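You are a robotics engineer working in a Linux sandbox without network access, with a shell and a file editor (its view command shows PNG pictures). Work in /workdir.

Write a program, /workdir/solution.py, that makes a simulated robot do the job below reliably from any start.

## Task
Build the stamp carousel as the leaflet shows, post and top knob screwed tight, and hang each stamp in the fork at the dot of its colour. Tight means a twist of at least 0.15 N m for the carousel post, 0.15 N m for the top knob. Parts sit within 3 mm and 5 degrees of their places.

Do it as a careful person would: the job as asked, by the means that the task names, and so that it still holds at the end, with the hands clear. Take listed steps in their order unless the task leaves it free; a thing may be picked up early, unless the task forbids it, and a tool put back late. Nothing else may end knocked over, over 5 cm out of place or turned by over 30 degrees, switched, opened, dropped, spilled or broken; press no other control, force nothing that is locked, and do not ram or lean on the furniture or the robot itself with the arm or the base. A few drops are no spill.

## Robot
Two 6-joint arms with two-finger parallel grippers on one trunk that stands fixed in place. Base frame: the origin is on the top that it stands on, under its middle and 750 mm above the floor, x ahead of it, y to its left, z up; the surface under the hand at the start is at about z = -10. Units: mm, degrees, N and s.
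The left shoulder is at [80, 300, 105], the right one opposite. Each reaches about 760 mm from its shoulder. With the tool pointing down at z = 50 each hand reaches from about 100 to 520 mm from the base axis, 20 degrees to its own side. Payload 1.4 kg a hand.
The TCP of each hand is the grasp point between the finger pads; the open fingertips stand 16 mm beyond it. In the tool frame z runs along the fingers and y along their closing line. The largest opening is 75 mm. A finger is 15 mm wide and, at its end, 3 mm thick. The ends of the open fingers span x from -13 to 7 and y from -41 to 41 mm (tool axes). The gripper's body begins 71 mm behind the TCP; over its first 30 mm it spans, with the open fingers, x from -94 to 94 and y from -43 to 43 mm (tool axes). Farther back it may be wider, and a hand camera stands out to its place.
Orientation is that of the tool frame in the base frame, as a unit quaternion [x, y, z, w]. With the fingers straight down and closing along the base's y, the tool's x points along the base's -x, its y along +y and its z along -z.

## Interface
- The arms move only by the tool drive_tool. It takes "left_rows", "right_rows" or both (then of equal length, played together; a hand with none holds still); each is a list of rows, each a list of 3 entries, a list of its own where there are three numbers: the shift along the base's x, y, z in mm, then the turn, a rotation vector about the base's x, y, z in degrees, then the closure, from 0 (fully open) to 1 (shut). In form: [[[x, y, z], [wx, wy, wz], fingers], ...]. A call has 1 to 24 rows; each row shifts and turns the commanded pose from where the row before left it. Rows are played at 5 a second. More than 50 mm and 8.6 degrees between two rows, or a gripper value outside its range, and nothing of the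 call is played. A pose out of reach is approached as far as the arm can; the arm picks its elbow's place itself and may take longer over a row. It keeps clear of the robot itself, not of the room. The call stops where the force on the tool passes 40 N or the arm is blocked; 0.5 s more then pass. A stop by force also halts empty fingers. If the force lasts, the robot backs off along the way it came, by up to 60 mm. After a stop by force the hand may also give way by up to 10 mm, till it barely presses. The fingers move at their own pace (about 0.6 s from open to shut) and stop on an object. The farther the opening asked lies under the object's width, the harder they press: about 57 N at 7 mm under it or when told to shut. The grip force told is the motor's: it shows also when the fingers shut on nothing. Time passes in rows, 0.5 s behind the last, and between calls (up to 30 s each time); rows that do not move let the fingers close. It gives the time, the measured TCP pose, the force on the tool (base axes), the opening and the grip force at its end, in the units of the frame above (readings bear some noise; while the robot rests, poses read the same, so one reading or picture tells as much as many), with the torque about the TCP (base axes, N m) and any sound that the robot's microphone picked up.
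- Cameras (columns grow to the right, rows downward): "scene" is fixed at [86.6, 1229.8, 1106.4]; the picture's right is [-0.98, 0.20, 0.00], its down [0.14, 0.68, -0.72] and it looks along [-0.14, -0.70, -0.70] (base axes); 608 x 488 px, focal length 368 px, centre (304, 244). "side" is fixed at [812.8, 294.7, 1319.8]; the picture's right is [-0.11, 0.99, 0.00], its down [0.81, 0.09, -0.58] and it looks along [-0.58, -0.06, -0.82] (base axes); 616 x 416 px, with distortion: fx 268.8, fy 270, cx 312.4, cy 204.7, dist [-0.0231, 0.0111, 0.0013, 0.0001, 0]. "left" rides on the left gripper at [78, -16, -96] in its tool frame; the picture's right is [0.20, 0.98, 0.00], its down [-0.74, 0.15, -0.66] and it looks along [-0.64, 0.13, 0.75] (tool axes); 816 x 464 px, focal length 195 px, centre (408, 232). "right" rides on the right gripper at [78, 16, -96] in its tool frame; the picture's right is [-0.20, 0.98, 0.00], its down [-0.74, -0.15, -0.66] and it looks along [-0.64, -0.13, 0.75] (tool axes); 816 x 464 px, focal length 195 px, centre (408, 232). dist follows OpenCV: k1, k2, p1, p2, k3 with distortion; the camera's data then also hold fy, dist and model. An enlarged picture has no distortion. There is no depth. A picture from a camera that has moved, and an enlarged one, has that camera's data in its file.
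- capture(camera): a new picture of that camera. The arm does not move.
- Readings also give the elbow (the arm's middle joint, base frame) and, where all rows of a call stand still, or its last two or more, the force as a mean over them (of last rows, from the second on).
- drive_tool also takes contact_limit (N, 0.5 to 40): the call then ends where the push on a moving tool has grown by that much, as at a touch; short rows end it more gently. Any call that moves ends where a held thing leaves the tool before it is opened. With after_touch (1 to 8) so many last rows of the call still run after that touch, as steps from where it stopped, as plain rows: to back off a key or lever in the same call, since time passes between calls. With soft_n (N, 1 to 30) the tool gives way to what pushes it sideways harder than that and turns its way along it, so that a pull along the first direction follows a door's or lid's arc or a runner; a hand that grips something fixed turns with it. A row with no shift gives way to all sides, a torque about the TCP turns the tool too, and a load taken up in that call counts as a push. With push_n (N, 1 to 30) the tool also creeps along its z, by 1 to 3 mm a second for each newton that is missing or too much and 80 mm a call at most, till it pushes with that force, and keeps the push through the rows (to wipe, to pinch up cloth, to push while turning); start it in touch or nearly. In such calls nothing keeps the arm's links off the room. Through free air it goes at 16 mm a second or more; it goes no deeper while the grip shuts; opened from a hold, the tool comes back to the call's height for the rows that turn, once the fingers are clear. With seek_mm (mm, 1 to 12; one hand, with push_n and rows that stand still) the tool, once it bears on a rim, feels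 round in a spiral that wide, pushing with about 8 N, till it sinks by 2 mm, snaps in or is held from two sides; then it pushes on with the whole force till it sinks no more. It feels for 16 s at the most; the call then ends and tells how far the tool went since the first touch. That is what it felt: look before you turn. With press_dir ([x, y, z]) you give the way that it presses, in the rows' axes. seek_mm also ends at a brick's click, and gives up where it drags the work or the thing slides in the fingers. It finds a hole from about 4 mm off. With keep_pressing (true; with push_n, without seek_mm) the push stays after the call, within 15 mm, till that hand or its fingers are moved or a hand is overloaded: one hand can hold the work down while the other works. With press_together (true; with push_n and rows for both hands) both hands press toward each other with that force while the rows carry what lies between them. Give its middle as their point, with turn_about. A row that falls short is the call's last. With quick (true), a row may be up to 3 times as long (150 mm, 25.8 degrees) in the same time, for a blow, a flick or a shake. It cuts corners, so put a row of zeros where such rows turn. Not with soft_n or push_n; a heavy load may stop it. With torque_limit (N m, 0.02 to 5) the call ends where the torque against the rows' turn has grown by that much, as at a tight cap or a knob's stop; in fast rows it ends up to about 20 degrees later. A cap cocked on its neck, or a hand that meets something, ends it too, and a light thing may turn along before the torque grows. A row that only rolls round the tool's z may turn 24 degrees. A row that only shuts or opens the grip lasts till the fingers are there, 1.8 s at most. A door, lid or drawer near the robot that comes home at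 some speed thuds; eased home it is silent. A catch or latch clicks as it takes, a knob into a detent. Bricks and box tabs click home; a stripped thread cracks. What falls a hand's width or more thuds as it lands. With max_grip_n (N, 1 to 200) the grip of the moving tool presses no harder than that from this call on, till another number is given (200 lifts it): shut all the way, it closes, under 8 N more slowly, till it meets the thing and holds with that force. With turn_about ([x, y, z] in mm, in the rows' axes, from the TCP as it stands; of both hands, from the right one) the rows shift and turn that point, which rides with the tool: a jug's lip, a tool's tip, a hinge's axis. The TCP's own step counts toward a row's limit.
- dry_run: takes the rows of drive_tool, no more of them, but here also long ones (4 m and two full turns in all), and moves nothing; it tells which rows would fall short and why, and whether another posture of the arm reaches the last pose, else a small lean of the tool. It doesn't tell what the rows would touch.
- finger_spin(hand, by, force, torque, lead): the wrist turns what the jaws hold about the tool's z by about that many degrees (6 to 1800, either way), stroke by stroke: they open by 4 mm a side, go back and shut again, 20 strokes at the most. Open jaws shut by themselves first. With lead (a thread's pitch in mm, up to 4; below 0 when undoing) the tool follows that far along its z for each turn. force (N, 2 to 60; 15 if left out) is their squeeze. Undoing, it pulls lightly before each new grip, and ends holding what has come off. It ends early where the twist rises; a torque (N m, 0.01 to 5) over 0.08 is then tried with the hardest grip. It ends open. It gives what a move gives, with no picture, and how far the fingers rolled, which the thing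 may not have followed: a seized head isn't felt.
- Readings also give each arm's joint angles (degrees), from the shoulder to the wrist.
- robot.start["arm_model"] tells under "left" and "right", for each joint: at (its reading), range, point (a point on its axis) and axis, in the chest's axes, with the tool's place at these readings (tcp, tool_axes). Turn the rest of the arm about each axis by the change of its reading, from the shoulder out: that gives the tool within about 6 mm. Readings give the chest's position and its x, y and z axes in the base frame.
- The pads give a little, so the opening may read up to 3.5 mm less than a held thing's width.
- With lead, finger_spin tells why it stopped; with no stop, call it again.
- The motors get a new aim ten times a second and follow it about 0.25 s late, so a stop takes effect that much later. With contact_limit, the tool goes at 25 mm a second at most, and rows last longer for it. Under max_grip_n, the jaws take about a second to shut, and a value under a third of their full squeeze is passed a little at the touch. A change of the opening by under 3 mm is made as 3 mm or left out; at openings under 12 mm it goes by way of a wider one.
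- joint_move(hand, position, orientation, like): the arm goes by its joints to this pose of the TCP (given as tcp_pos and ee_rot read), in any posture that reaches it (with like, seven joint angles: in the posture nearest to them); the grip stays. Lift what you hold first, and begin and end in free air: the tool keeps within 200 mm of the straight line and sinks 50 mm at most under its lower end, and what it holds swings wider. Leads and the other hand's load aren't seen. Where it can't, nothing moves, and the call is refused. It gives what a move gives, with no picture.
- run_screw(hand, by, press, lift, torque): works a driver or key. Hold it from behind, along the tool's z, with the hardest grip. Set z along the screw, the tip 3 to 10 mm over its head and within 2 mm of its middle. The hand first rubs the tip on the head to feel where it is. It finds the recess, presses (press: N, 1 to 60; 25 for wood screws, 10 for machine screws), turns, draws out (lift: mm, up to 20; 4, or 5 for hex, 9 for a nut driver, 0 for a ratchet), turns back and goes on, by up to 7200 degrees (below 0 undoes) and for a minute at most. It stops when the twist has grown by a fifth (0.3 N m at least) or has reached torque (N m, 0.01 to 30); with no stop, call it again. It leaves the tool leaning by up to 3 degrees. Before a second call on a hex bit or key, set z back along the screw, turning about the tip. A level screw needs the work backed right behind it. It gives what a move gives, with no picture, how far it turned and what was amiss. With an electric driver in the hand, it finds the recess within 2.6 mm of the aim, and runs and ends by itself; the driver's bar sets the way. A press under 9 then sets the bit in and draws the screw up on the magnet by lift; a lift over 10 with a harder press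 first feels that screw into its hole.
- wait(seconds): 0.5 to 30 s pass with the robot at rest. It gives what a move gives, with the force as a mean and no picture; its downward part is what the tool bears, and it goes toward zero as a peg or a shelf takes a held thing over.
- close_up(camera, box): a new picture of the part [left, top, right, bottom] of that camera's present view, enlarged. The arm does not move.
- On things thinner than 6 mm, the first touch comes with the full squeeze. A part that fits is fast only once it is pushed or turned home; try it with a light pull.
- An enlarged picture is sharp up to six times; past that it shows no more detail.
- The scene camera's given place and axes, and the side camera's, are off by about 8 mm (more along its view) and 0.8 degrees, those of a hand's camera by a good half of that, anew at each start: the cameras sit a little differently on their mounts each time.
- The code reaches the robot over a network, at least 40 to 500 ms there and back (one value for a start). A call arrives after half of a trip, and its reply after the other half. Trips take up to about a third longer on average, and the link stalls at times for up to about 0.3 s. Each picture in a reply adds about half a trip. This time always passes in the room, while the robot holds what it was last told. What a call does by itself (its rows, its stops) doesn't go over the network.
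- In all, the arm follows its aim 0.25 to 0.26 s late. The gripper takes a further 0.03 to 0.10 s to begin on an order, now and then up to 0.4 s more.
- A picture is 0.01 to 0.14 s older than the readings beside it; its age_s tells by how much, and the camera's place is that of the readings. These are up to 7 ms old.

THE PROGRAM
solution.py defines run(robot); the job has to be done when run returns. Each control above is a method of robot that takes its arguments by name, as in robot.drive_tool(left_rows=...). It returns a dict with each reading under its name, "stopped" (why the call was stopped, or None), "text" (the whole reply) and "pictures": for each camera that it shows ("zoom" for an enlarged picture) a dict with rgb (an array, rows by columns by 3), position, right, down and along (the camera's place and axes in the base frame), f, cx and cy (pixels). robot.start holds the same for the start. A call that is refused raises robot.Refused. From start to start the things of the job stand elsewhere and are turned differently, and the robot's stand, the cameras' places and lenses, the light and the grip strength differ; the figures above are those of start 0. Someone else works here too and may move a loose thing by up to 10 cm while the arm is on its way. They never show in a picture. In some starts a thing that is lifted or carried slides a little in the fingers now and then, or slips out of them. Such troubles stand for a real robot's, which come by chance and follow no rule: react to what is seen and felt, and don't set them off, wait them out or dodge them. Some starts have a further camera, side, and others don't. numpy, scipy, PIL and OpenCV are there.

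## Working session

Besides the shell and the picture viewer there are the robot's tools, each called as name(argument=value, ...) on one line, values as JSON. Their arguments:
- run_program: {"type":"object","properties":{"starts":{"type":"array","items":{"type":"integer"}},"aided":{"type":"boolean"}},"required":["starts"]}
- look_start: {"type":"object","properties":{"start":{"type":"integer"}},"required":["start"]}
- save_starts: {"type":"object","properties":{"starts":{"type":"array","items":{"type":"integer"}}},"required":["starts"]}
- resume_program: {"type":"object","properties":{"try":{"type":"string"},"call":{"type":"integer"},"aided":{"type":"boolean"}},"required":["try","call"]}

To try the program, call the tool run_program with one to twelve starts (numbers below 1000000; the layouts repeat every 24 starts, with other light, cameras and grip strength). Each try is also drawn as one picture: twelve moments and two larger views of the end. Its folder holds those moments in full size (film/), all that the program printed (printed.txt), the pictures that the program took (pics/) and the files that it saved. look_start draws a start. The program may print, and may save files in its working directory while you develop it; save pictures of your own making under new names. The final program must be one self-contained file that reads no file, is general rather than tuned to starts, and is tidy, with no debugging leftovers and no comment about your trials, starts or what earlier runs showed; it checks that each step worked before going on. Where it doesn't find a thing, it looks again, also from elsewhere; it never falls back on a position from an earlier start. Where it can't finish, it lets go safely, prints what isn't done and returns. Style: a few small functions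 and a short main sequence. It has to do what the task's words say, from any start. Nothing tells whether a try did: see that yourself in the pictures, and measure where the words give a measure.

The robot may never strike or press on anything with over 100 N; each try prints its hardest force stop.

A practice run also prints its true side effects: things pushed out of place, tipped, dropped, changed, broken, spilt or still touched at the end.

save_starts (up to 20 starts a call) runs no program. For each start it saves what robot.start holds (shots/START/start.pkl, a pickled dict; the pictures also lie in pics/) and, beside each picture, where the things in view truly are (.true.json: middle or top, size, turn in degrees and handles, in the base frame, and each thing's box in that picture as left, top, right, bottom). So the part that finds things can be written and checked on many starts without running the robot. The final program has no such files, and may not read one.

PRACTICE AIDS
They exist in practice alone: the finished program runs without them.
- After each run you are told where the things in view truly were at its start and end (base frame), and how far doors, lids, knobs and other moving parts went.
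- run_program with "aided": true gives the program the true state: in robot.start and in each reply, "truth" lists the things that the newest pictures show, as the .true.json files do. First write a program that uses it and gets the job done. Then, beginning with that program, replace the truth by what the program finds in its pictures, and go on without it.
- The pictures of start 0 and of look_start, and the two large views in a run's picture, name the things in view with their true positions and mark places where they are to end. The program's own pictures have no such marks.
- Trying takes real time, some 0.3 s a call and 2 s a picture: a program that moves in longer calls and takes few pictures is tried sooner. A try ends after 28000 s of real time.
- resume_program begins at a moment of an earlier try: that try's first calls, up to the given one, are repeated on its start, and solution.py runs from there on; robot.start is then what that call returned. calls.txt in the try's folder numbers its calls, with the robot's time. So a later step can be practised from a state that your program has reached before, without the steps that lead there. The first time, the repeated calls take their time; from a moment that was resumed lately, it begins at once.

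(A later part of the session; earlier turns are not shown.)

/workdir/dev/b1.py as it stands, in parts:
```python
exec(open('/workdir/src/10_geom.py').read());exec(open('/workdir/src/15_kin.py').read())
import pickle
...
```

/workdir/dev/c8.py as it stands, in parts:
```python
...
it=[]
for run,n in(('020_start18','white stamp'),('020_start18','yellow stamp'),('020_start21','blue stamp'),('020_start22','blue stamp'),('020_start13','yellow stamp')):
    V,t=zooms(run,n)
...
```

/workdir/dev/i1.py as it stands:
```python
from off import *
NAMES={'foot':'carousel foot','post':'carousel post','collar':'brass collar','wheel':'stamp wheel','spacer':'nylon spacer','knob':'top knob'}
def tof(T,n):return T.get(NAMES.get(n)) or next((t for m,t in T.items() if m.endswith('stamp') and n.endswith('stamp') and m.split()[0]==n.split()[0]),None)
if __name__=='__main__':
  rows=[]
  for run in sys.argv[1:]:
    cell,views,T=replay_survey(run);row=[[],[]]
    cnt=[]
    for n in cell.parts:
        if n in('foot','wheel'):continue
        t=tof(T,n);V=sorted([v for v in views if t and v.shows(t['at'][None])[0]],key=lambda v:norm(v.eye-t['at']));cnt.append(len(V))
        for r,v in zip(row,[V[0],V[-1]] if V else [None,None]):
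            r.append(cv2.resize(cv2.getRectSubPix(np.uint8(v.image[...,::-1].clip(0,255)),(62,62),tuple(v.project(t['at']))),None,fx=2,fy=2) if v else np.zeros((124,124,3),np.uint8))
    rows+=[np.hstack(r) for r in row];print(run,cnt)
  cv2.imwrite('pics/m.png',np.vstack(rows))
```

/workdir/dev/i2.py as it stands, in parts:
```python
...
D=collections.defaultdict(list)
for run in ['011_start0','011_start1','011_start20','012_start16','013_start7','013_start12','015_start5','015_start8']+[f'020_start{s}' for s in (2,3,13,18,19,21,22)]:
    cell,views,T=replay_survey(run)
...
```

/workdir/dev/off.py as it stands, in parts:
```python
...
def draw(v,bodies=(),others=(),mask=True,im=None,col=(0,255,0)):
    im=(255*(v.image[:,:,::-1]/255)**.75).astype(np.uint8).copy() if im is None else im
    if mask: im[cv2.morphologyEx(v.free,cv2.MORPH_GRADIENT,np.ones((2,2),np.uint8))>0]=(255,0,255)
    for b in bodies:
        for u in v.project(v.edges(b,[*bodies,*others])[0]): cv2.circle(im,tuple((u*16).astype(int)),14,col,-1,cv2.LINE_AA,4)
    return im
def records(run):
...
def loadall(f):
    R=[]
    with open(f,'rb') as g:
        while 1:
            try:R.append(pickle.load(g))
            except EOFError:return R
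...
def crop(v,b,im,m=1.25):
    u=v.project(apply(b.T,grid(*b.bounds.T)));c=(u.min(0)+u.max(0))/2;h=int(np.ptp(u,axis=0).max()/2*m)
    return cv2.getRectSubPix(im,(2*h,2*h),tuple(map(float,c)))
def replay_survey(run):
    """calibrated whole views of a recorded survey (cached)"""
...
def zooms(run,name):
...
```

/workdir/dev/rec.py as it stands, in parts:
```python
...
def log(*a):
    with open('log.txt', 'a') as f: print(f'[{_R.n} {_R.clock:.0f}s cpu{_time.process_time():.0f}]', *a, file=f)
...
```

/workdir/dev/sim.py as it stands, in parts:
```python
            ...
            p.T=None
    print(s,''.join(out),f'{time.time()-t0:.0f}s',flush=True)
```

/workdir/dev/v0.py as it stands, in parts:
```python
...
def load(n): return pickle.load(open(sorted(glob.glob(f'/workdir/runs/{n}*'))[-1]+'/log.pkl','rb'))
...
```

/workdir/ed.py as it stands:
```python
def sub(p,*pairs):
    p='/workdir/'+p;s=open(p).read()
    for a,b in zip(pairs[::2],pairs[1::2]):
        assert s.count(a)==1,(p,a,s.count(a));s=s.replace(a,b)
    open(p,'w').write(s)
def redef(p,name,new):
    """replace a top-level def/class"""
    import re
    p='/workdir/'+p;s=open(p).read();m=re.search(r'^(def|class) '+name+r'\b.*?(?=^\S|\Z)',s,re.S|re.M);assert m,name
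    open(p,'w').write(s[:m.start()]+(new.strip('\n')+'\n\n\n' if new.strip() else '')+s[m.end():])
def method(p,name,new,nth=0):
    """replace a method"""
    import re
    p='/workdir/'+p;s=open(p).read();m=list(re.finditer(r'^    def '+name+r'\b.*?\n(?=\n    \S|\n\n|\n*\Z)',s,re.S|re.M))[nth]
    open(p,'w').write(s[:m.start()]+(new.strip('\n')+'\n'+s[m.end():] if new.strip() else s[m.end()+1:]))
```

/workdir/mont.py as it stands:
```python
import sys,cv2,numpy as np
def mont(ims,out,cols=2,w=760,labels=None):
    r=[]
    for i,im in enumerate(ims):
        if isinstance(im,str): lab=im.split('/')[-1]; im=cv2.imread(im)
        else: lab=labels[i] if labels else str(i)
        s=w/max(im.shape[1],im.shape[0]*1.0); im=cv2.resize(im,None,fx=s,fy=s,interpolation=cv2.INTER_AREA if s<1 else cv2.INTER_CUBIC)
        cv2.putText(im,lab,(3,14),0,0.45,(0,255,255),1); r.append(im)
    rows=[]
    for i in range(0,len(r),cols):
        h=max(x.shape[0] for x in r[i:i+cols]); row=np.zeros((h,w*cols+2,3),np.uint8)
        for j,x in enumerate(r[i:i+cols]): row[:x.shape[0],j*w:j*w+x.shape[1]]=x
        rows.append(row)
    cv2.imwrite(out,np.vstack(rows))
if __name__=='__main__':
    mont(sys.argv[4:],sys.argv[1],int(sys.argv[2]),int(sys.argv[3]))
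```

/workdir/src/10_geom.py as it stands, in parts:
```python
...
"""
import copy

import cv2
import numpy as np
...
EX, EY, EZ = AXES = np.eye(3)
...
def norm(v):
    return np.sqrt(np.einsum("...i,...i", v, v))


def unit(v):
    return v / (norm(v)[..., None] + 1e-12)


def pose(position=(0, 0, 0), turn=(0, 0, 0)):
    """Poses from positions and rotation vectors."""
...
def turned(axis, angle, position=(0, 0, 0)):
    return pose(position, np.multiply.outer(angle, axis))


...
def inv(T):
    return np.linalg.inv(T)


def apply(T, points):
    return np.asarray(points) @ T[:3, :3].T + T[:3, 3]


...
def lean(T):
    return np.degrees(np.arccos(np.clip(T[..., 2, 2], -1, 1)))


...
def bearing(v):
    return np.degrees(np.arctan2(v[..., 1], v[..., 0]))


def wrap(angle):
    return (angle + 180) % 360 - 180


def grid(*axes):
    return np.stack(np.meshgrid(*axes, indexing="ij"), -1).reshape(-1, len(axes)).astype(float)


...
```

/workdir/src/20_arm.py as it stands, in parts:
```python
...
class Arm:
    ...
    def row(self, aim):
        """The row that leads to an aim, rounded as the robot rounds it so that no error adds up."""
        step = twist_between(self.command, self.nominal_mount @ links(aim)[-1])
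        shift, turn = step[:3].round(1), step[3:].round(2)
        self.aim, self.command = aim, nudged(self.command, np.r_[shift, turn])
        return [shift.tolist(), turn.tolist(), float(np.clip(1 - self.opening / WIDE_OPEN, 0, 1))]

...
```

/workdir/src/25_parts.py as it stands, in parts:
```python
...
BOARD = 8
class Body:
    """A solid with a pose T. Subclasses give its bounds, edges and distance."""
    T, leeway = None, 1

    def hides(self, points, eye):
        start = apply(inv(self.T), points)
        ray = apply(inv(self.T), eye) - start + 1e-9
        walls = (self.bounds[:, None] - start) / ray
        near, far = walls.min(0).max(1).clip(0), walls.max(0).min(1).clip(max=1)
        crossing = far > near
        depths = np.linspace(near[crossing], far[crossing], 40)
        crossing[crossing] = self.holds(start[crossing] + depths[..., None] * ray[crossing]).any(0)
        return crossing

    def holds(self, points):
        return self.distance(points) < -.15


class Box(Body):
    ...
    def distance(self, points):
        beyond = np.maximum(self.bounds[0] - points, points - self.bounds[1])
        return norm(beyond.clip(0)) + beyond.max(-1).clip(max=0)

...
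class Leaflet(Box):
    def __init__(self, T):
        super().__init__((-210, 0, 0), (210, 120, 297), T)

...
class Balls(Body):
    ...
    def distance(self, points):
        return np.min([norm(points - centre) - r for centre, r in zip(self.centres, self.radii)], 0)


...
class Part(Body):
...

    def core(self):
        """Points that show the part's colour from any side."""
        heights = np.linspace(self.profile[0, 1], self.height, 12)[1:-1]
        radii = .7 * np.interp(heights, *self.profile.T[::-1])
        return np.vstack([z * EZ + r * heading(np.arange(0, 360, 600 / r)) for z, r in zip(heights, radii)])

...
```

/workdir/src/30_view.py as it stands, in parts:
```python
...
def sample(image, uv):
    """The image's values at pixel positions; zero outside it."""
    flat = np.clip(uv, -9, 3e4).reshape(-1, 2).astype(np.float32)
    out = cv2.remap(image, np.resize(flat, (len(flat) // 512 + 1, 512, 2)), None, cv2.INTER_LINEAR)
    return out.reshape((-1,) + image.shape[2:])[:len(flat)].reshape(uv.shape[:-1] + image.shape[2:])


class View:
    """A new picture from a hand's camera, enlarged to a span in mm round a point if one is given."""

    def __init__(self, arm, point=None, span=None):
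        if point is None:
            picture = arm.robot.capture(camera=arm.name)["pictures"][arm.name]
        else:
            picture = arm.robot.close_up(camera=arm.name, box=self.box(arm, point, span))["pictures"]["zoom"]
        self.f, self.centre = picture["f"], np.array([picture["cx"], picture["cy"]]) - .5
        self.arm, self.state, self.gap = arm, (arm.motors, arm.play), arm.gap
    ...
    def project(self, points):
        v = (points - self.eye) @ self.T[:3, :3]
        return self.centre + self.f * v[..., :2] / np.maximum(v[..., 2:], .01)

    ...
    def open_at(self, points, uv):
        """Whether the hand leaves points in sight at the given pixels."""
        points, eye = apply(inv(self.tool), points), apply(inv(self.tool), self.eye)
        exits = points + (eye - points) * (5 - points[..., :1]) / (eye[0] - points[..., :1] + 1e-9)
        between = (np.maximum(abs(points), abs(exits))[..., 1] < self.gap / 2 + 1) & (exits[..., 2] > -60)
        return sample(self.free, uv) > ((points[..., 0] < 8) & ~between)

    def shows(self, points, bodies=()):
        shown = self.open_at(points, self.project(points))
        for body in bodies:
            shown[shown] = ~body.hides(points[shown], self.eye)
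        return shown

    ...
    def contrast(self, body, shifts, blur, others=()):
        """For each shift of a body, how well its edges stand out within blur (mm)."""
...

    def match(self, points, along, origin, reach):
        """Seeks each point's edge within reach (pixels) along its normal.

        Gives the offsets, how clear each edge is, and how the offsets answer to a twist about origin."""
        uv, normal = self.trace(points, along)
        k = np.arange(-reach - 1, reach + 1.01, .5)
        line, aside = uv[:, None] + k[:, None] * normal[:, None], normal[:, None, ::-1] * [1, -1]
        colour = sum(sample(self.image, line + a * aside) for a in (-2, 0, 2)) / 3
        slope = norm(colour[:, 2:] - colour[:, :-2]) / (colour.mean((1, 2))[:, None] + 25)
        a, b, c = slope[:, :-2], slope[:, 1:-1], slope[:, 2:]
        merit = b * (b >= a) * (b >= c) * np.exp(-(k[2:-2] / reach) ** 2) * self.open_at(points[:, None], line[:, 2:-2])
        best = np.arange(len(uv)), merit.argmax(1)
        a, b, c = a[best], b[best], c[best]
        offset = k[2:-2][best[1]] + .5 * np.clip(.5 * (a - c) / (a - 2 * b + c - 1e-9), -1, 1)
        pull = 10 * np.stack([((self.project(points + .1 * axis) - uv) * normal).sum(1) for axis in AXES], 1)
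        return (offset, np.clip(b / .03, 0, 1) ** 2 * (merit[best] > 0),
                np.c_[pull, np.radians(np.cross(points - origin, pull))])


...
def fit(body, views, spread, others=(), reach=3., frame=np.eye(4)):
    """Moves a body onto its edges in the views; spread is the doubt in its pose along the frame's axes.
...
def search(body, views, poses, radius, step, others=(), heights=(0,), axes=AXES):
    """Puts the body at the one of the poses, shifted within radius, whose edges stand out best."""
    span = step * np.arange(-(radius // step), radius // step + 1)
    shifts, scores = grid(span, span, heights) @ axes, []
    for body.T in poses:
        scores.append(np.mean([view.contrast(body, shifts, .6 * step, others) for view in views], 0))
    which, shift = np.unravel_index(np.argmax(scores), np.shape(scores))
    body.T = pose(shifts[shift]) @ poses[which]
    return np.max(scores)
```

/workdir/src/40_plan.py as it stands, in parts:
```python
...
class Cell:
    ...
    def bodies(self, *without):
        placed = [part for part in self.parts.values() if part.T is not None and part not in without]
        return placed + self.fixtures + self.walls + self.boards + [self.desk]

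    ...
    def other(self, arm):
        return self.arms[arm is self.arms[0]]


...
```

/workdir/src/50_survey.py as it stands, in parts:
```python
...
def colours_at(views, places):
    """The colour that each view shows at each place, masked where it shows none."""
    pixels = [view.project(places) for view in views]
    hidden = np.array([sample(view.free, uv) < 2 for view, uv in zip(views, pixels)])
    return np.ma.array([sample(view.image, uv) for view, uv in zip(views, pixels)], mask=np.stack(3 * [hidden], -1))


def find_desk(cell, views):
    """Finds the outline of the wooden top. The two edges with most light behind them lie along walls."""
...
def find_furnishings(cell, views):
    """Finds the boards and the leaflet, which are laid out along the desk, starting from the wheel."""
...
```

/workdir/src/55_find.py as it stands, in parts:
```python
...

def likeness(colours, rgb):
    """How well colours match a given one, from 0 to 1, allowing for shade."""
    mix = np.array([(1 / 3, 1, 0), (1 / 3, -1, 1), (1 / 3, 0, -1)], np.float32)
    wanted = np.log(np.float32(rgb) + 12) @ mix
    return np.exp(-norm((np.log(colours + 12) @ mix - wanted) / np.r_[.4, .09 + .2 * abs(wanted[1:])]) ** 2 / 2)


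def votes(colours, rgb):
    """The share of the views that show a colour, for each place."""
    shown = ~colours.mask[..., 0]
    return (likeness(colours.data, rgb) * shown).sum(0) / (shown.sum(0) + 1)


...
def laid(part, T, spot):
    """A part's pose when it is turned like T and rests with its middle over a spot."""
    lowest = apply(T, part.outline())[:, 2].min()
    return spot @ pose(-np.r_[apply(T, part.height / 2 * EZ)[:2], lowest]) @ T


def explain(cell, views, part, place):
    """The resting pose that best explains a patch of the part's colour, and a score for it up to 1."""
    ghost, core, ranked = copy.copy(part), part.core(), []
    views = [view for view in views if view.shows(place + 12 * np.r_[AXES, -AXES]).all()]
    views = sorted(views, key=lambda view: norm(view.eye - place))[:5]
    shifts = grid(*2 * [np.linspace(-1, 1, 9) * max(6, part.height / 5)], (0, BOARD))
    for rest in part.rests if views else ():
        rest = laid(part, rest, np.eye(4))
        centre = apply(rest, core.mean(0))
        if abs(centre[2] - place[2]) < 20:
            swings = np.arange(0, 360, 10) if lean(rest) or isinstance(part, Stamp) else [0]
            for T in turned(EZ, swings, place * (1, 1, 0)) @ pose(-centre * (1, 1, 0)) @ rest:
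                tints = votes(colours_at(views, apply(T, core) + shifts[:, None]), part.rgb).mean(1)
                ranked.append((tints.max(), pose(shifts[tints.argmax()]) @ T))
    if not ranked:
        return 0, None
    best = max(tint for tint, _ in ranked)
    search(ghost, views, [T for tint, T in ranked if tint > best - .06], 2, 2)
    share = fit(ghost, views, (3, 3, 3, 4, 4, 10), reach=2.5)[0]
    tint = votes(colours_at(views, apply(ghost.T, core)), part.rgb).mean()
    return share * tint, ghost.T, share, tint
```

View /workdir/pics/m.png

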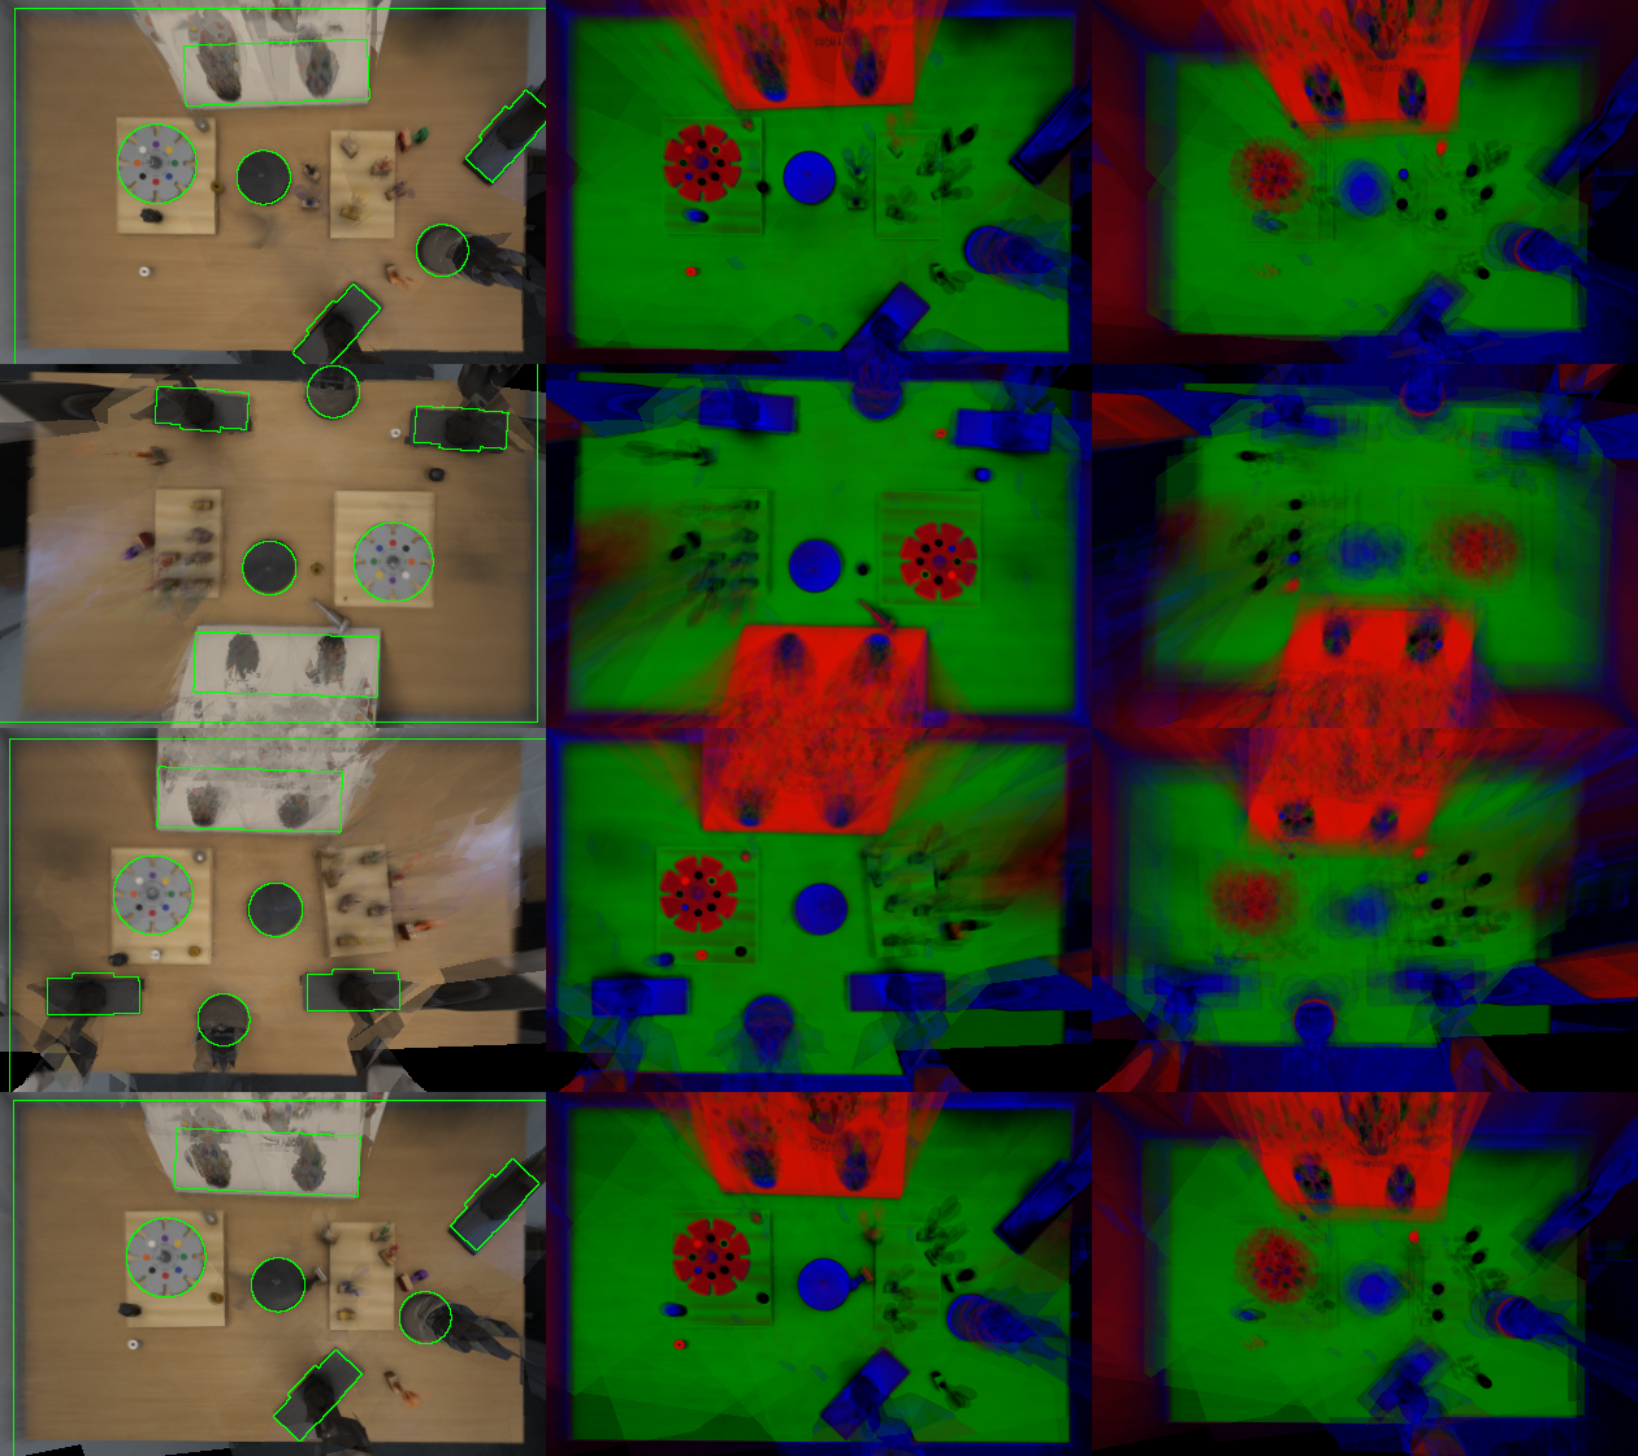

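```bash
cd /workdir && python3 - <<'E'
from ed import *
sub('src/25_parts.py','(210, 120, 297)','(210, 400, 297)','    T, leeway = None, 1\n','    T, rgb, leeway = None, None, 1\n')
sub('src/30_view.py','''class View:
''','''def likeness(colours, rgb):
    """How well colours match a given one, from 0 to 1, allowing for shade."""
    mix = np.float32([(1 / 3, 1, 0), (1 / 3, -1, 1), (1 / 3, 0, -1)])
    wanted = np.log(np.float32(rgb) + 12) @ mix
    allowed = np.float32([.45, *.1 + .25 * abs(wanted[1:])])
    return np.exp(-norm((np.log(colours + 12) @ mix - wanted) / allowed) ** 2 / 2)


class View:
''','''    def match(self,''','''    def tint(self, body, shifts):
        """For each shift of a body, how much of it shows its own colour."""
        if body.rgb is None:
            return 0
        points = apply(body.T, body.core)
        uv = self.project(points + shifts[:, None])
        return (likeness(sample(self.image, uv), body.rgb) * self.open_at(points, uv)).mean(1)

    def match(self,''',
'''        scores.append(np.mean([view.contrast(body, shifts, .6 * step, others) for view in views], 0))
''','''        scores.append(np.mean([view.contrast(body, shifts, .6 * step, others) + view.tint(body, shifts) / 2
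                               for view in views], 0))
''')
sub('src/25_parts.py','    def core(self):','    @cached_property\n    def core(self):')
sub('src/10_geom.py','import copy\n','import copy\nfrom functools import cached_property\n')
redef('src/55_find.py','likeness','')
redef('src/55_find.py','blobs','''
def blobs(places, own, wood):
    """The places of a grid where a colour makes small patches amid wood, the clearest first."""
    ring = abs(norm(grid(*2 * [np.arange(-5, 6)])) - 5).reshape(11, 11, 1) < .6
    round_it = [ndimage.convolve(share, ring / ring.sum()) for share in (own, wood)]
    strength = (ndimage.gaussian_filter(own, (1, 1, 0)) - round_it[0]) * (round_it[1] + .15)
    return strength
''')
redef('src/55_find.py','explain','''
def explain(cell, views, part, place):
    """The resting pose that best explains a patch of the part's colour, and a score for it up to 1."""
    ghost, found, reach = copy.copy(part), [(0, None)], max(9, part.height / 5)
    for rest in part.rests if views else ():
        rest = laid(part, rest, np.eye(4))
        centre = apply(rest, part.core.mean(0))
        if abs(centre[2] - place[2]) < 22:
            swings = np.arange(0, 360, 12) if lean(rest) or isinstance(part, Stamp) else [0]
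            poses = turned(EZ, swings, place * (1, 1, 0)) @ pose(-centre * (1, 1, 0)) @ rest
            s = search(ghost, views, poses, reach, reach / 3.01, heights=(0, BOARD))
            share = fit(ghost, views, (3, 3, 3, 4, 4, 10), reach=3)[0]
            found.append((search(ghost, views, [ghost.T], 0, 1), ghost.T, share, s))
    return max(found, key=lambda entry: entry[0])
''')
E
cat > dev/i3.py <<'E'
from off import *
from i1 import tof
ALL=['011_start0','011_start1','011_start20','012_start16','013_start7','013_start12','015_start5','015_start8']+[f'020_start{s}' for s in (2,3,13,18,19,21,22)]
if __name__=='__main__':
  out={}
  for run in sys.argv[1:] or ALL:
    cell,views,T=replay_survey(run);find_desk(cell,views);find_furnishings(cell,views);t0=time.time()
    places=apply(cell.desk.T,grid(np.arange(-650,650,5),np.arange(-650,650,5),(12,20,56))).reshape(260,260,3,3)
    colours=colours_at(views,places)
    free=np.all([b.distance(apply(inv(b.T),places))>2 for b in cell.bodies()],0)&(cell.desk.distance(apply(inv(cell.desk.T),places-150*EZ))<-10)
    wood=votes(colours,(143,116,80));s=run
    for n,p in cell.parts.items():
        if p.T is not None:continue
        t=tof(T,n);S=blobs(places,votes(colours,p.rgb),wood)*free
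        if not t:continue
        near=norm(places-t['at'])<max(15,p.height/2+5);good=(S*near).max();out[run,n]=places.reshape(-1,3)[(S*near).argmax()]
        S=S*(norm(places-t['at'])>70);k=0;top=S.max()
        while S.max()>good:k+=1;S[norm(places-places.reshape(-1,3)[S.argmax()])<30]=0
        s+=f" {n[:3]} {good*100:.0f}/{top*100:.0f}"+(f'#{k}' if k else '')
    print(s)
  pickle.dump(out,open('dev/blobs.pkl','wb'))
E
python3 dev/i3.py | grep -v '\['
```

```text
011_start0 pos 37/36 col 30/19 spa 57/62#1 kno 61/44 red 41/9 blu 48/7 gre 37/7 yel 46/13 pur 45/9 whi 61/56 ora 40/6 bla 47/56#1
011_start1 pos 34/39#1 col 58/21 spa 63/42 kno 42/26 red 30/7 blu 36/5 gre 30/7 yel 41/26 pur 34/6 whi 42/61#1 ora 33/11 bla 29/40#1
011_start20 pos 42/44#1 col 43/22 spa 60/60#1 kno 57/17 red 45/13 blu 48/9 gre 48/15 yel 47/17 pur 42/8 whi 59/58 ora 40/16 bla 16/54#3
012_start16 pos 44/33 col 46/20 spa 60/44 kno 62/53 red 45/10 blu 46/6 gre 44/12 yel 45/21 pur 47/9 whi 23/58#3 ora 38/8 bla 54/55#1
013_start7 pos 45/36 col 43/21 spa 65/56 kno 58/46 red 48/9 blu 48/6 gre 48/11 yel 48/17 pur 47/9 whi 56/64#1 ora 38/7 bla 49/57#1
013_start12 pos 41/36 col 49/25 spa 55/54 kno 63/41 red 47/8 blu 45/7 gre 49/12 yel 46/21 pur 49/9 whi 54/53 ora 39/10 bla 44/57#1
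015_start5 pos 45/43 col 39/25 spa 59/57 kno 57/41 red 32/8 blu 39/5 gre 29/6 yel 48/13 pur 35/5 whi 56/57#1 ora 32/14 bla 41/57#1
015_start8 pos 43/36 col 45/24 spa 58/65#1 kno 59/43 red 50/10 blu 51/7 gre 48/15 yel 47/22 pur 46/9 whi 64/56 ora 41/10 bla 44/53#1
020_start2 pos 28/34#2 col 47/27 spa 51/39 kno 61/27 red 28/6 blu 32/5 gre 23/7 yel 44/15 pur 23/5 whi 38/50#1 ora 36/12 bla 29/58#1
020_start3 pos 35/32 col 40/20 spa 56/52 kno 49/41 red 37/17 blu 47/6 gre 38/13 yel 49/14 pur 56/12 whi 52/55#1 ora 39/7 bla 44/46#1
020_start13 pos 43/32 col 52/20 spa 55/56#1 kno 61/46 red 46/13 blu 43/11 gre 41/13 yel 44/17 pur 51/8 whi 56/54 ora 45/10 bla 48/56#1
020_start18 pos 46/40 col 47/24 spa 63/42 kno 61/45 red 45/13 blu 43/5 gre 51/19 yel 37/20 pur 52/12 whi 32/61#2 ora 22/10 bla 46/56#1
020_start19 pos 41/33 col 37/22 spa 59/43 kno 53/34 red 36/6 blu 39/4 gre 32/7 yel 46/26 pur 38/6 whi 31/57#2 ora 27/9 bla 38/52#1
020_start21 pos 40/40#1 col 34/20 spa 63/60 kno 57/43 red 41/8 blu 42/6 gre 39/14 yel 43/13 pur 47/11 whi 60/62#1 ora 44/8 bla 46/57#1
020_start22 pos 39/39 col 43/24 spa 63/62 kno 57/50 red 42/16 blu 47/6 gre 44/12 yel 50/16 pur 50/13 whi 62/62 ora 45/7 bla 51/54#1
```

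```bash
cd /workdir && cat > dev/i5.py <<'E'
from off import *
from i1 import tof
B=pickle.load(open('dev/blobs.pkl','rb'));mode=sys.argv[1];rows=[]
for run in sys.argv[2:]:
    cell,views,T=replay_survey(run);t0=time.time();s=run;row=[]
    for n,p in cell.parts.items():
        if (run,n) not in B:continue
        b=B[run,n];t=tof(T,n);V=zooms(run,n)[0] if mode=='z' else views
        V=[v for v in V if v.shows(b+25*np.r_[AXES,-AXES]).all()]
        V=sorted(V,key=lambda v:norm(v.eye-b))[:3 if mode=='z' else 4]
        r=explain(cell,V,p,b)
        if r[1] is None:s+=f' | {n[:3]} -';row.append(np.zeros((130,130,3),np.uint8));continue
        p.T=r[1];e=p.middle-t['at'];y=wrap(2*(bearing(r[1][:3,0])-t['turn']))/2*('stamp' in n)
        s+=f" | {n[:3]} {r[0]*100:.0f} {r[2]*100:.0f}"+(f" T{lean(r[1]):.0f}/{t['tilt']}" if abs(lean(r[1])-t['tilt'])>4 else '')+(f" Y{y:.0f}" if abs(y)>4 else '')+(f" E{norm(e):.0f}" if norm(e)>6 else '')
        row.append(cv2.resize(crop(V[0],p,draw(V[0],[p])),(130,130),interpolation=cv2.INTER_AREA))
    print(s,f'{time.time()-t0:.0f}s',flush=True);rows.append(np.hstack(row))
cv2.imwrite(f'pics/m{mode}.png',np.vstack(rows))
E
export OMP_NUM_THREADS=1 OPENBLAS_NUM_THREADS=1; (python3 dev/i5.py z 020_start{2,3,13,18,19,21,22} > /tmp/z.txt &  python3 dev/i5.py w 020_start{2,3,13,18,19,21,22} > /tmp/w.txt; wait); cat /tmp/z.txt; echo; cat /tmp/w.txt
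```

```text
020_start2 | pos 57 36 T92/97 E6 | col 76 41 | spa 117 86 | kno 86 28 T27/0 E6 | red 49 22 T20/0 Y86 | blu 61 34 | gre 69 37 | yel 90 50 | pur 76 31 E8 | whi 69 37 | ora 70 43 | bla 62 32 10s
020_start3 | pos 49 46 E7 | col 74 59 | spa 81 41 E9 | kno 91 60 | red 50 22 | blu 63 28 Y-4 | gre 60 28 | yel 60 30 E11 | pur 60 23 Y7 | whi 51 27 Y-5 | ora 60 27 | bla 56 46 9s
020_start13 | pos 66 46 E7 | col 103 67 | spa 111 86 | kno 97 48 | red 73 42 | blu 76 39 | gre 66 43 | yel 89 37 | pur 89 43 | whi 86 42 | ora 83 45 | bla 87 40 12s
020_start18 | pos 32 23 | col 97 55 | spa 104 81 | kno 99 70 | red 70 33 | blu 82 40 | gre 74 32 | yel 81 43 | pur 89 38 | whi 73 39 E7 | ora 83 52 | bla 77 43 8s
020_start19 | pos 22 17 T97/0 E53 | col 84 49 | spa 113 50 | kno 97 44 | red 72 41 | blu 79 31 Y-4 | gre 73 41 | yel 66 40 | pur 75 38 | whi 84 50 | ora - | bla 75 42 9s
020_start21 | pos 56 62 | col 91 67 | spa 107 59 E10 | kno 100 55 | red 60 46 | blu 70 33 | gre 67 39 | yel 67 33 | pur 82 31 | whi 94 55 | ora 78 46 | bla 68 37 10s
020_start22 | pos 49 45 | col 94 48 | spa 107 60 E12 | kno 103 72 E9 | red 61 34 Y8 | blu 86 43 | gre 74 39 T92/88 | yel 79 35 | pur 86 40 | whi 81 35 | ora 90 56 | bla 71 29 9s

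020_start2 | pos 64 40 T92/97 | col 100 53 | spa 104 73 | kno 92 63 | red 74 51 Y80 | blu 74 65 | gre 79 56 Y83 | yel 83 66 | pur 88 59 | whi 80 61 | ora 74 60 | bla 75 48 Y-52 8s
020_start3 | pos 61 57 | col 95 51 T28/0 | spa 93 69 | kno 77 36 T62/0 | red 67 51 | blu 79 62 | gre 74 49 Y5 | yel 82 53 | pur 78 47 Y35 | whi 77 66 | ora 79 49 Y-4 | bla 73 48 Y68 7s
020_start13 | pos 77 68 | col 104 46 T31/0 | spa 97 70 | kno 93 64 T61/0 | red 73 45 | blu 75 52 | gre 76 49 | yel 84 61 | pur 85 67 | whi 91 54 | ora 83 62 | bla 85 56 9s
020_start18 | pos 60 46 E8 | col 95 69 | spa 98 78 | kno 90 46 T61/0 | red 74 52 | blu 74 47 | gre 75 45 Y27 | yel 84 57 | pur 85 57 | whi 77 61 | ora 81 52 Y-12 | bla 78 45 Y4 7s
020_start19 | pos 42 31 T90/0 E52 | col 81 74 | spa 114 78 | kno 90 50 T61/0 E7 | red 79 63 | blu 80 54 | gre 77 45 Y77 | yel 75 60 | pur 80 54 | whi 88 71 | ora 72 46 | bla 79 48 8s
020_start21 | pos 57 46 E7 | col 94 50 T32/0 E6 | spa 96 50 T31/0 | kno 82 44 T60/0 E12 | red 80 55 | blu 81 53 | gre 77 48 Y88 | yel 74 52 | pur 86 57 | whi 84 69 | ora 83 64 | bla 74 54 8s
020_start22 | pos 66 68 | col 104 69 | spa 101 67 T30/0 | kno 90 59 T62/0 | red 79 72 | blu 83 74 | gre 85 75 | yel 83 70 | pur 83 68 | whi 84 77 | ora 81 74 | bla 83 64 8s
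```

View /workdir/pics/mz.png

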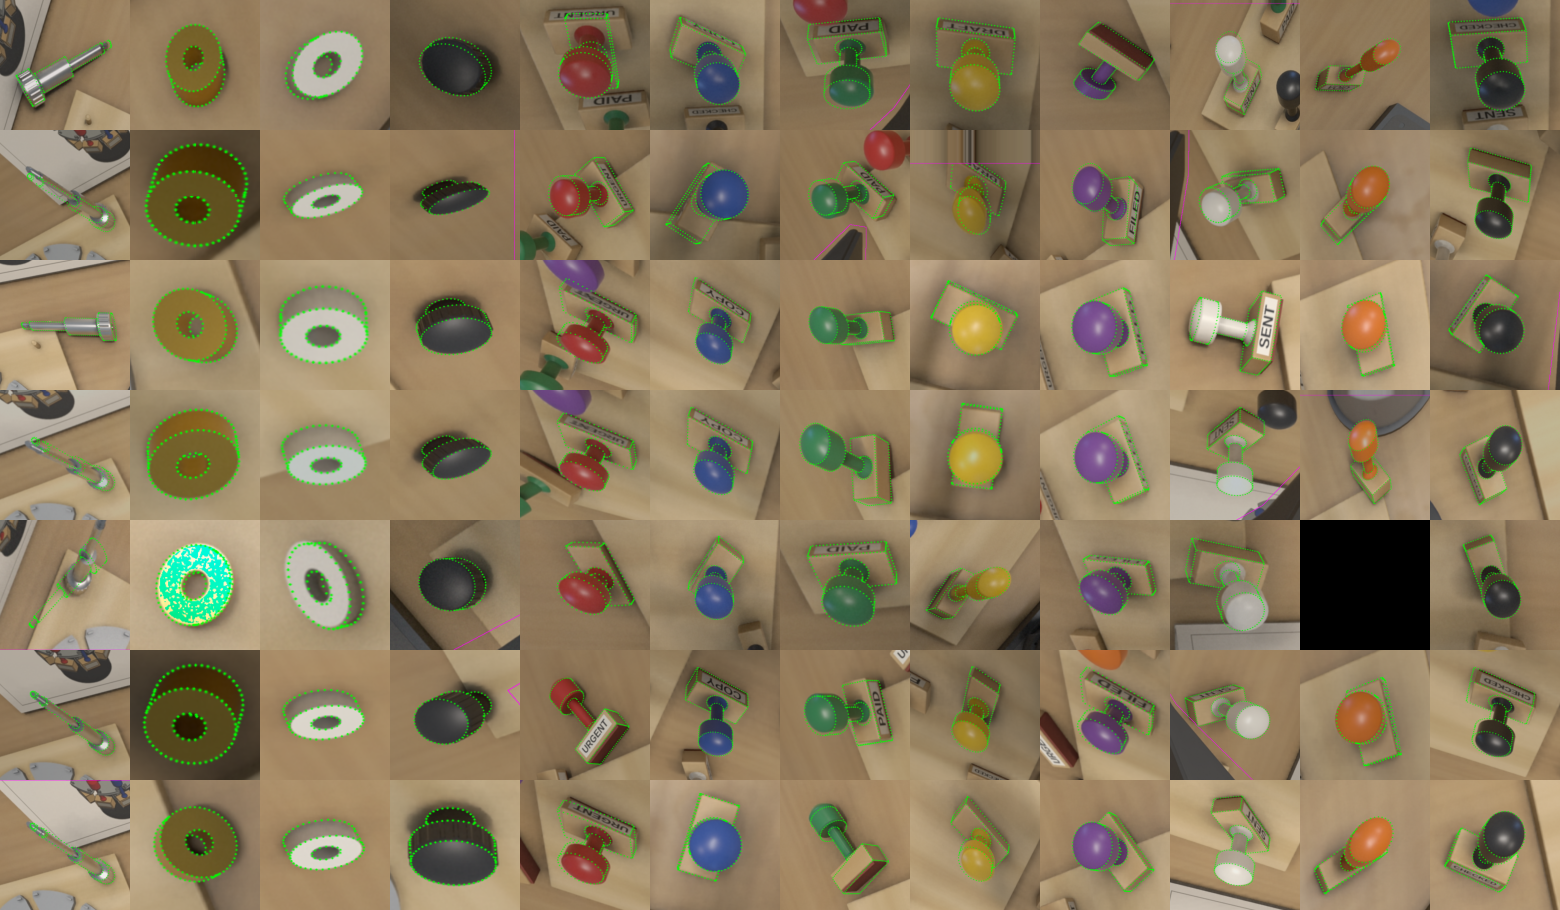

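```bash
cd /workdir && python3 - <<'E'
from ed import *
redef('src/55_find.py','explain','''
def resting_poses(part, place):
    """For each way that a part may rest with its colour at a place, the poses that it may be swung to."""
    for rest in part.rests:
        rest = laid(part, rest, np.eye(4))
        core = apply(rest, part.core)
        if core[:, 2].min() - 8 < place[2] < core[:, 2].max() + 20:
            swings = np.arange(0, 360, 12) if lean(rest) else np.arange(0, 180, 12 if isinstance(part, Stamp) else 180)
            yield turned(EZ, swings, (*place[:2], BOARD / 2)) @ pose(-core.mean(0) * (1, 1, 0)) @ rest


def explain(views, part, place):
    """The pose that best explains a patch of the part's colour, with a score for it."""
    ghost, found, reach = copy.copy(part), [], max(12, part.height / 3.3)
    for poses in resting_poses(part, place):
        guess = max(poses, key=lambda T: sum(search(ghost, [view], [T], reach, 3) for view in views))
        fits = []
        for view in views:
            search(ghost, [view], [guess], reach, 1.5)
            share = fit(ghost, [view], (3, 3, 3, 3, 3, 8), reach=2.5)[0]
            fits.append((search(ghost, [view], [ghost.T], 0, 1), ghost.T, share, view.tint(ghost, np.zeros((1,3)))[0]))
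        found.append((np.mean([f[0] for f in fits]), max(fits, key=lambda entry: entry[0])[1], np.mean([f[2] for f in fits]), np.mean([f[3] for f in fits])))
    found.sort(key=lambda entry: -entry[0])
    search(ghost, views, [found[0][1]], 10, 2, heights=np.arange(-8, 9, 2))
    return found[0][0], ghost.T, found[0][2], found[0][3], found[1][0] if len(found) > 1 else 0


def print_on(view, stamp):
    """How much the side that is taken for the stamp's label looks like it; below zero if it is the other."""
    facing = unit(apply(inv(stamp.T), view.eye) - 10 * EZ)[1]
    strip = apply(stamp.T, grid(np.arange(-13, 13, .5), [10.2 * np.sign(facing)], (8, 10, 12)))
    shade = np.ma.array(np.log(sample(view.image, view.project(strip)).mean(1) + 12), mask=~view.shows(strip, [stamp]))
    lettering = abs(shade[6:] - shade[:-6])
    return facing, lettering.mean() if lettering.count() > 30 else -1
''')
E
cat > dev/i5.py <<'E'
from off import *
from i1 import tof
B=pickle.load(open('dev/blobs.pkl','rb'));mode=sys.argv[1];rows=[];L=[]
WR={'spacer':['white stamp','post'],'knob':['black stamp','post'],'collar':['yellow stamp'],'post':['white stamp','black stamp','spacer','knob'],'white stamp':['post']}
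for run in sys.argv[2:]:
    cell,views,T=replay_survey(run);t0=time.time();s=run;row=[];w='   wrong:'
    for n,p in cell.parts.items():
        if (run,n) not in B:continue
        b=B[run,n];t=tof(T,n);V=zooms(run,n)[0]
        V=[v for v in V if v.shows(b+25*np.r_[AXES,-AXES]).all()]
        V=sorted(V,key=lambda v:norm(v.eye-b))
        if not V:continue
        r=explain(V[:2],p,b)
        p.T=r[1];e=p.middle-t['at'];y=wrap(2*(bearing(r[1][:3,0])-t['turn']))/2*('stamp' in n)
        s+=f" | {n[:3]} {r[0]*100:.0f} {r[2]*100:.0f} {r[3]*100:.0f}"+(f" ~{r[4]*100:.0f}" if r[4]>r[0]-.06 else '')+(f" T{lean(r[1]):.0f}/{t['tilt']}" if abs(lean(r[1])-t['tilt'])>4 else '')+(f" Y{y:.0f}" if abs(y)>4 else '')+(f" E{norm(e):.0f}" if norm(e)>6 else '')
        if 'stamp' in n:
            if abs(wrap(bearing(p.T[:3,0])-t['turn']))>90:p.T=p.T@turned(EZ,180)
            T0=p.T
            for v in V:
                search(p,[v],[T0],12,1.5);fit(p,[v],(3,3,3,3,3,8),reach=2.5);L.append(print_on(v,p))
        for m in WR.get(n,[]):
            if list(resting_poses(cell.parts[m],b)):
                r=explain(V[:2],cell.parts[m],b);w+=f" {m[:3]}@{n[:3]} {r[0]*100:.0f} {r[2]*100:.0f} {r[3]*100:.0f}"
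    print(s,f'{time.time()-t0:.0f}s\n'+w,flush=True)
pickle.dump(L,open(f'/tmp/L{mode}.pkl','wb'))
E
export OMP_NUM_THREADS=1 OPENBLAS_NUM_THREADS=1; (python3 dev/i5.py z 020_start{2,3,13} > /tmp/z.txt &  python3 dev/i5.py w 020_start{18,19,21,22} > /tmp/w.txt; wait); cat /tmp/z.txt /tmp/w.txt; python3 - <<'E'
import pickle,numpy as np
np.set_printoptions(precision=3,suppress=True)
L=np.array(pickle.load(open('/tmp/Lz.pkl','rb'))+pickle.load(open('/tmp/Lw.pkl','rb')),float);L=L[L[:,1]>=0]
E=[-1,-.6,-.4,-.3,-.2,-.1,0,.1,.2,.3,.4,.6,1]
for a,b in zip(E,E[1:]):
    x=L[(L[:,0]>a)&(L[:,0]<=b),1];print(a,b,len(x),np.percentile(x,[0,10,50,90,100]) if len(x) else '')
E
```

```text
020_start2 | pos 73 60 43 E7 | col 113 90 77 | spa 117 84 82 | kno 107 49 72 ~102 | red 71 71 41 E7 | blu 63 55 39 ~58 | gre 85 68 47 E9 | yel 90 68 71 | pur 74 38 48 ~72 E10 | whi 80 63 55 | ora 76 72 46 E7 | bla 74 70 38 25s
   wrong: whi@pos 47 28 44 bla@pos 44 30 38 spa@pos 61 30 44 kno@pos 48 31 16 yel@col 37 18 32 whi@spa 40 21 47 pos@spa 24 13 25 bla@kno 62 24 73 pos@kno 23 18 8 pos@whi 30 16 32
020_start3 | pos 61 73 21 E15 | col 96 83 48 E8 | spa 109 82 76 | kno 86 46 47 ~81 | red 76 66 38 | blu 62 25 67 ~60 Y-57 E16 | gre 88 67 53 E6 | yel 81 72 57 E9 | pur 76 48 66 Y17 | whi 77 67 53 | ora 72 51 52 Y-5 | bla 75 74 29 22s
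   wrong: whi@pos 55 20 79 bla@pos 29 30 23 spa@pos 51 42 16 kno@pos 41 32 16 yel@col 26 15 11 whi@spa 38 13 52 pos@spa 19 10 20 bla@kno 58 20 65 pos@kno 33 21 7 pos@whi 36 18 37
020_start13 | pos 78 79 52 | col 112 89 78 | spa 112 86 76 | kno 103 61 61 E9 | red 86 76 56 | blu 78 75 46 | gre 86 59 68 | yel 98 61 78 | pur 93 68 71 | whi 95 47 81 | ora 82 62 61 | bla 89 72 50 27s
   wrong: whi@pos 42 23 45 bla@pos 30 26 15 spa@pos 52 28 40 kno@pos 42 43 14 yel@col 49 23 42 whi@spa 48 22 55 pos@spa 30 11 29 bla@kno 54 19 59 pos@kno 30 15 18 pos@whi 36 19 24
020_start18 | pos 53 69 24 | col 109 83 78 | spa 104 83 66 E8 | kno 100 59 59 | red 83 70 57 | blu 87 78 56 | gre 85 59 69 | yel 94 66 74 | pur 90 68 72 | whi 80 62 57 | ora 85 45 64 | bla 82 62 46 19s
   wrong: whi@pos 36 26 29 bla@pos 27 21 18 spa@pos 54 35 39 kno@pos 42 34 13 yel@col 36 15 33 whi@spa 42 19 50 pos@spa 22 10 18 bla@kno 56 13 70 pos@kno 29 13 15 pos@whi 32 18 33
020_start19 | pos 58 77 22 | col 96 86 32 | spa 128 78 95 T6/0 | kno 111 50 78 ~108 T24/0 | red 82 66 48 | blu 93 66 78 | gre 85 68 60 | yel 77 72 55 | pur 83 72 64 | whi 99 70 78 | bla 81 66 44 24s
   wrong: whi@pos 32 26 31 bla@pos 26 24 24 spa@pos 50 29 38 kno@pos 46 33 16 yel@col 33 33 14 whi@spa 52 18 69 pos@spa 28 12 24 bla@kno 61 26 72 pos@kno 31 28 20 pos@whi 52 20 55
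020_start21 | pos 46 65 20 E7 | col 105 88 64 | spa 110 86 74 E10 | kno 99 70 55 | red 79 66 41 | blu 83 75 51 | gre 88 66 58 | yel 70 66 43 | pur 94 69 72 | whi 96 73 67 | ora 81 58 56 | bla 74 70 34 26s
   wrong: whi@pos 35 29 18 bla@pos 35 26 24 spa@pos 55 32 31 kno@pos 42 43 15 yel@col 30 18 21 whi@spa 43 13 60 pos@spa 20 10 18 bla@kno 55 19 65 pos@kno 24 17 12 pos@whi 31 22 28
020_start22 | pos 52 71 21 | col 116 87 81 | spa 110 87 75 E12 | kno 105 75 62 | red 87 78 53 | blu 93 71 62 | gre 83 56 66 | yel 88 66 76 | pur 93 67 71 | whi 91 76 64 | ora 92 68 64 | bla 82 69 50 22s
   wrong: whi@pos 47 22 58 bla@pos 32 30 12 spa@pos 60 38 32 kno@pos 40 37 9 yel@col 34 15 27 whi@spa 45 19 53 pos@spa 21 14 18 bla@kno 58 21 69 pos@kno 41 24 31 pos@whi 29 15 27
-1 -0.6 34 [0.109 0.223 0.314 0.443 0.478]
-0.6 -0.4 47 [0.02  0.199 0.299 0.391 0.45 ]
-0.4 -0.3 12 [0.084 0.096 0.215 0.333 0.353]
-0.3 -0.2 17 [0.015 0.071 0.131 0.243 0.257]
-0.2 -0.1 15 [0.018 0.026 0.067 0.154 0.21 ]
-0.1 0 14 [0.015 0.017 0.027 0.049 0.054]
0 0.1 19 [0.005 0.013 0.026 0.042 0.07 ]
0.1 0.2 7 [0.008 0.012 0.017 0.022 0.027]
0.2 0.3 3 [0.007 0.008 0.011 0.011 0.011]
0.3 0.4 12 [0.004 0.004 0.012 0.015 0.02 ]
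0.4 0.6 15 [0.004 0.005 0.01  0.016 0.017]
0.6 1 12 [0.003 0.004 0.008 0.02  0.045]
```

```bash
cd /workdir && cat > dev/tq.py <<'E'
from off import *
for run in sys.argv[1:]:
    D=loadall(f'runs/{run}/drives.pkl');R={x[0]:x for x in records(run)};s=run;prev=0
    for d in D:
        if 'screw' in d['by'] and 'follow' in d['by'] and d['gap']<R[d['n']][3][d['arm']+'_finger_gap']+1 and R[d['n']][3][d['arm']+'_finger_force']>3:
            if d['n']>prev+12:s+='\n  '+d['arm']
            f=R[d['n']][3][d['arm']+'_finger_force'];prev=d['n'];s+=f" {'*' if f>25 else ''}{d['T'][2]*100:.0f}"
    print(s)
E
python3 dev/tq.py 022_start{5,8,16} 021_start{5,8,16}
```

```text
022_start5
  right 15 12 10 13 11 8 13 *12 19 *29 *32 *30 *38 *39 17 *39 *35 *41
  right 14 11 10 11 15 12 11 12 9 13 *13 13 *15 11 *12 17 *36 *37
022_start8
  left 12 10 12 14 13 13 12 *12 23 *33 *34 *39 *36 *42
  left 11 13 12 15 12 16 12 10 12 *12 14 *15 13 *13 18 *36 *40
022_start16
  left 9 5 12 10 10 10 8 11 8 *10 12 *26 *27 *31 *36
  left 11 12 15 13 9 11 10 10 8 11 13 10 11 *6 16 *13 16 *16 13 *13 23 *29 *33 *33 *33 *36 23 *42
021_start5
  right 12 12 10 14 17 12 13 *12 17 *33 *34 *35 *36 *35 13 *36 *40
021_start8
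  left 13 14 11 14 9 10 15 *10 20 *32 *31 *39 *37 *42
  left 14 14 17 12 13 16 13 *12 8 *12 10 *15 11 *19 *14 8 *13 18 *41
021_start16
  left 10 12 8 11 7 11 10 11 8 *13 12 *27 *29 *32 *34
  left 11 13 14 9 13 10 10 12 10 13 *15 14 *10 13 *11 12 *13 12 *10 16 *12 15 *12 23 *25 *31 *31 *37
```

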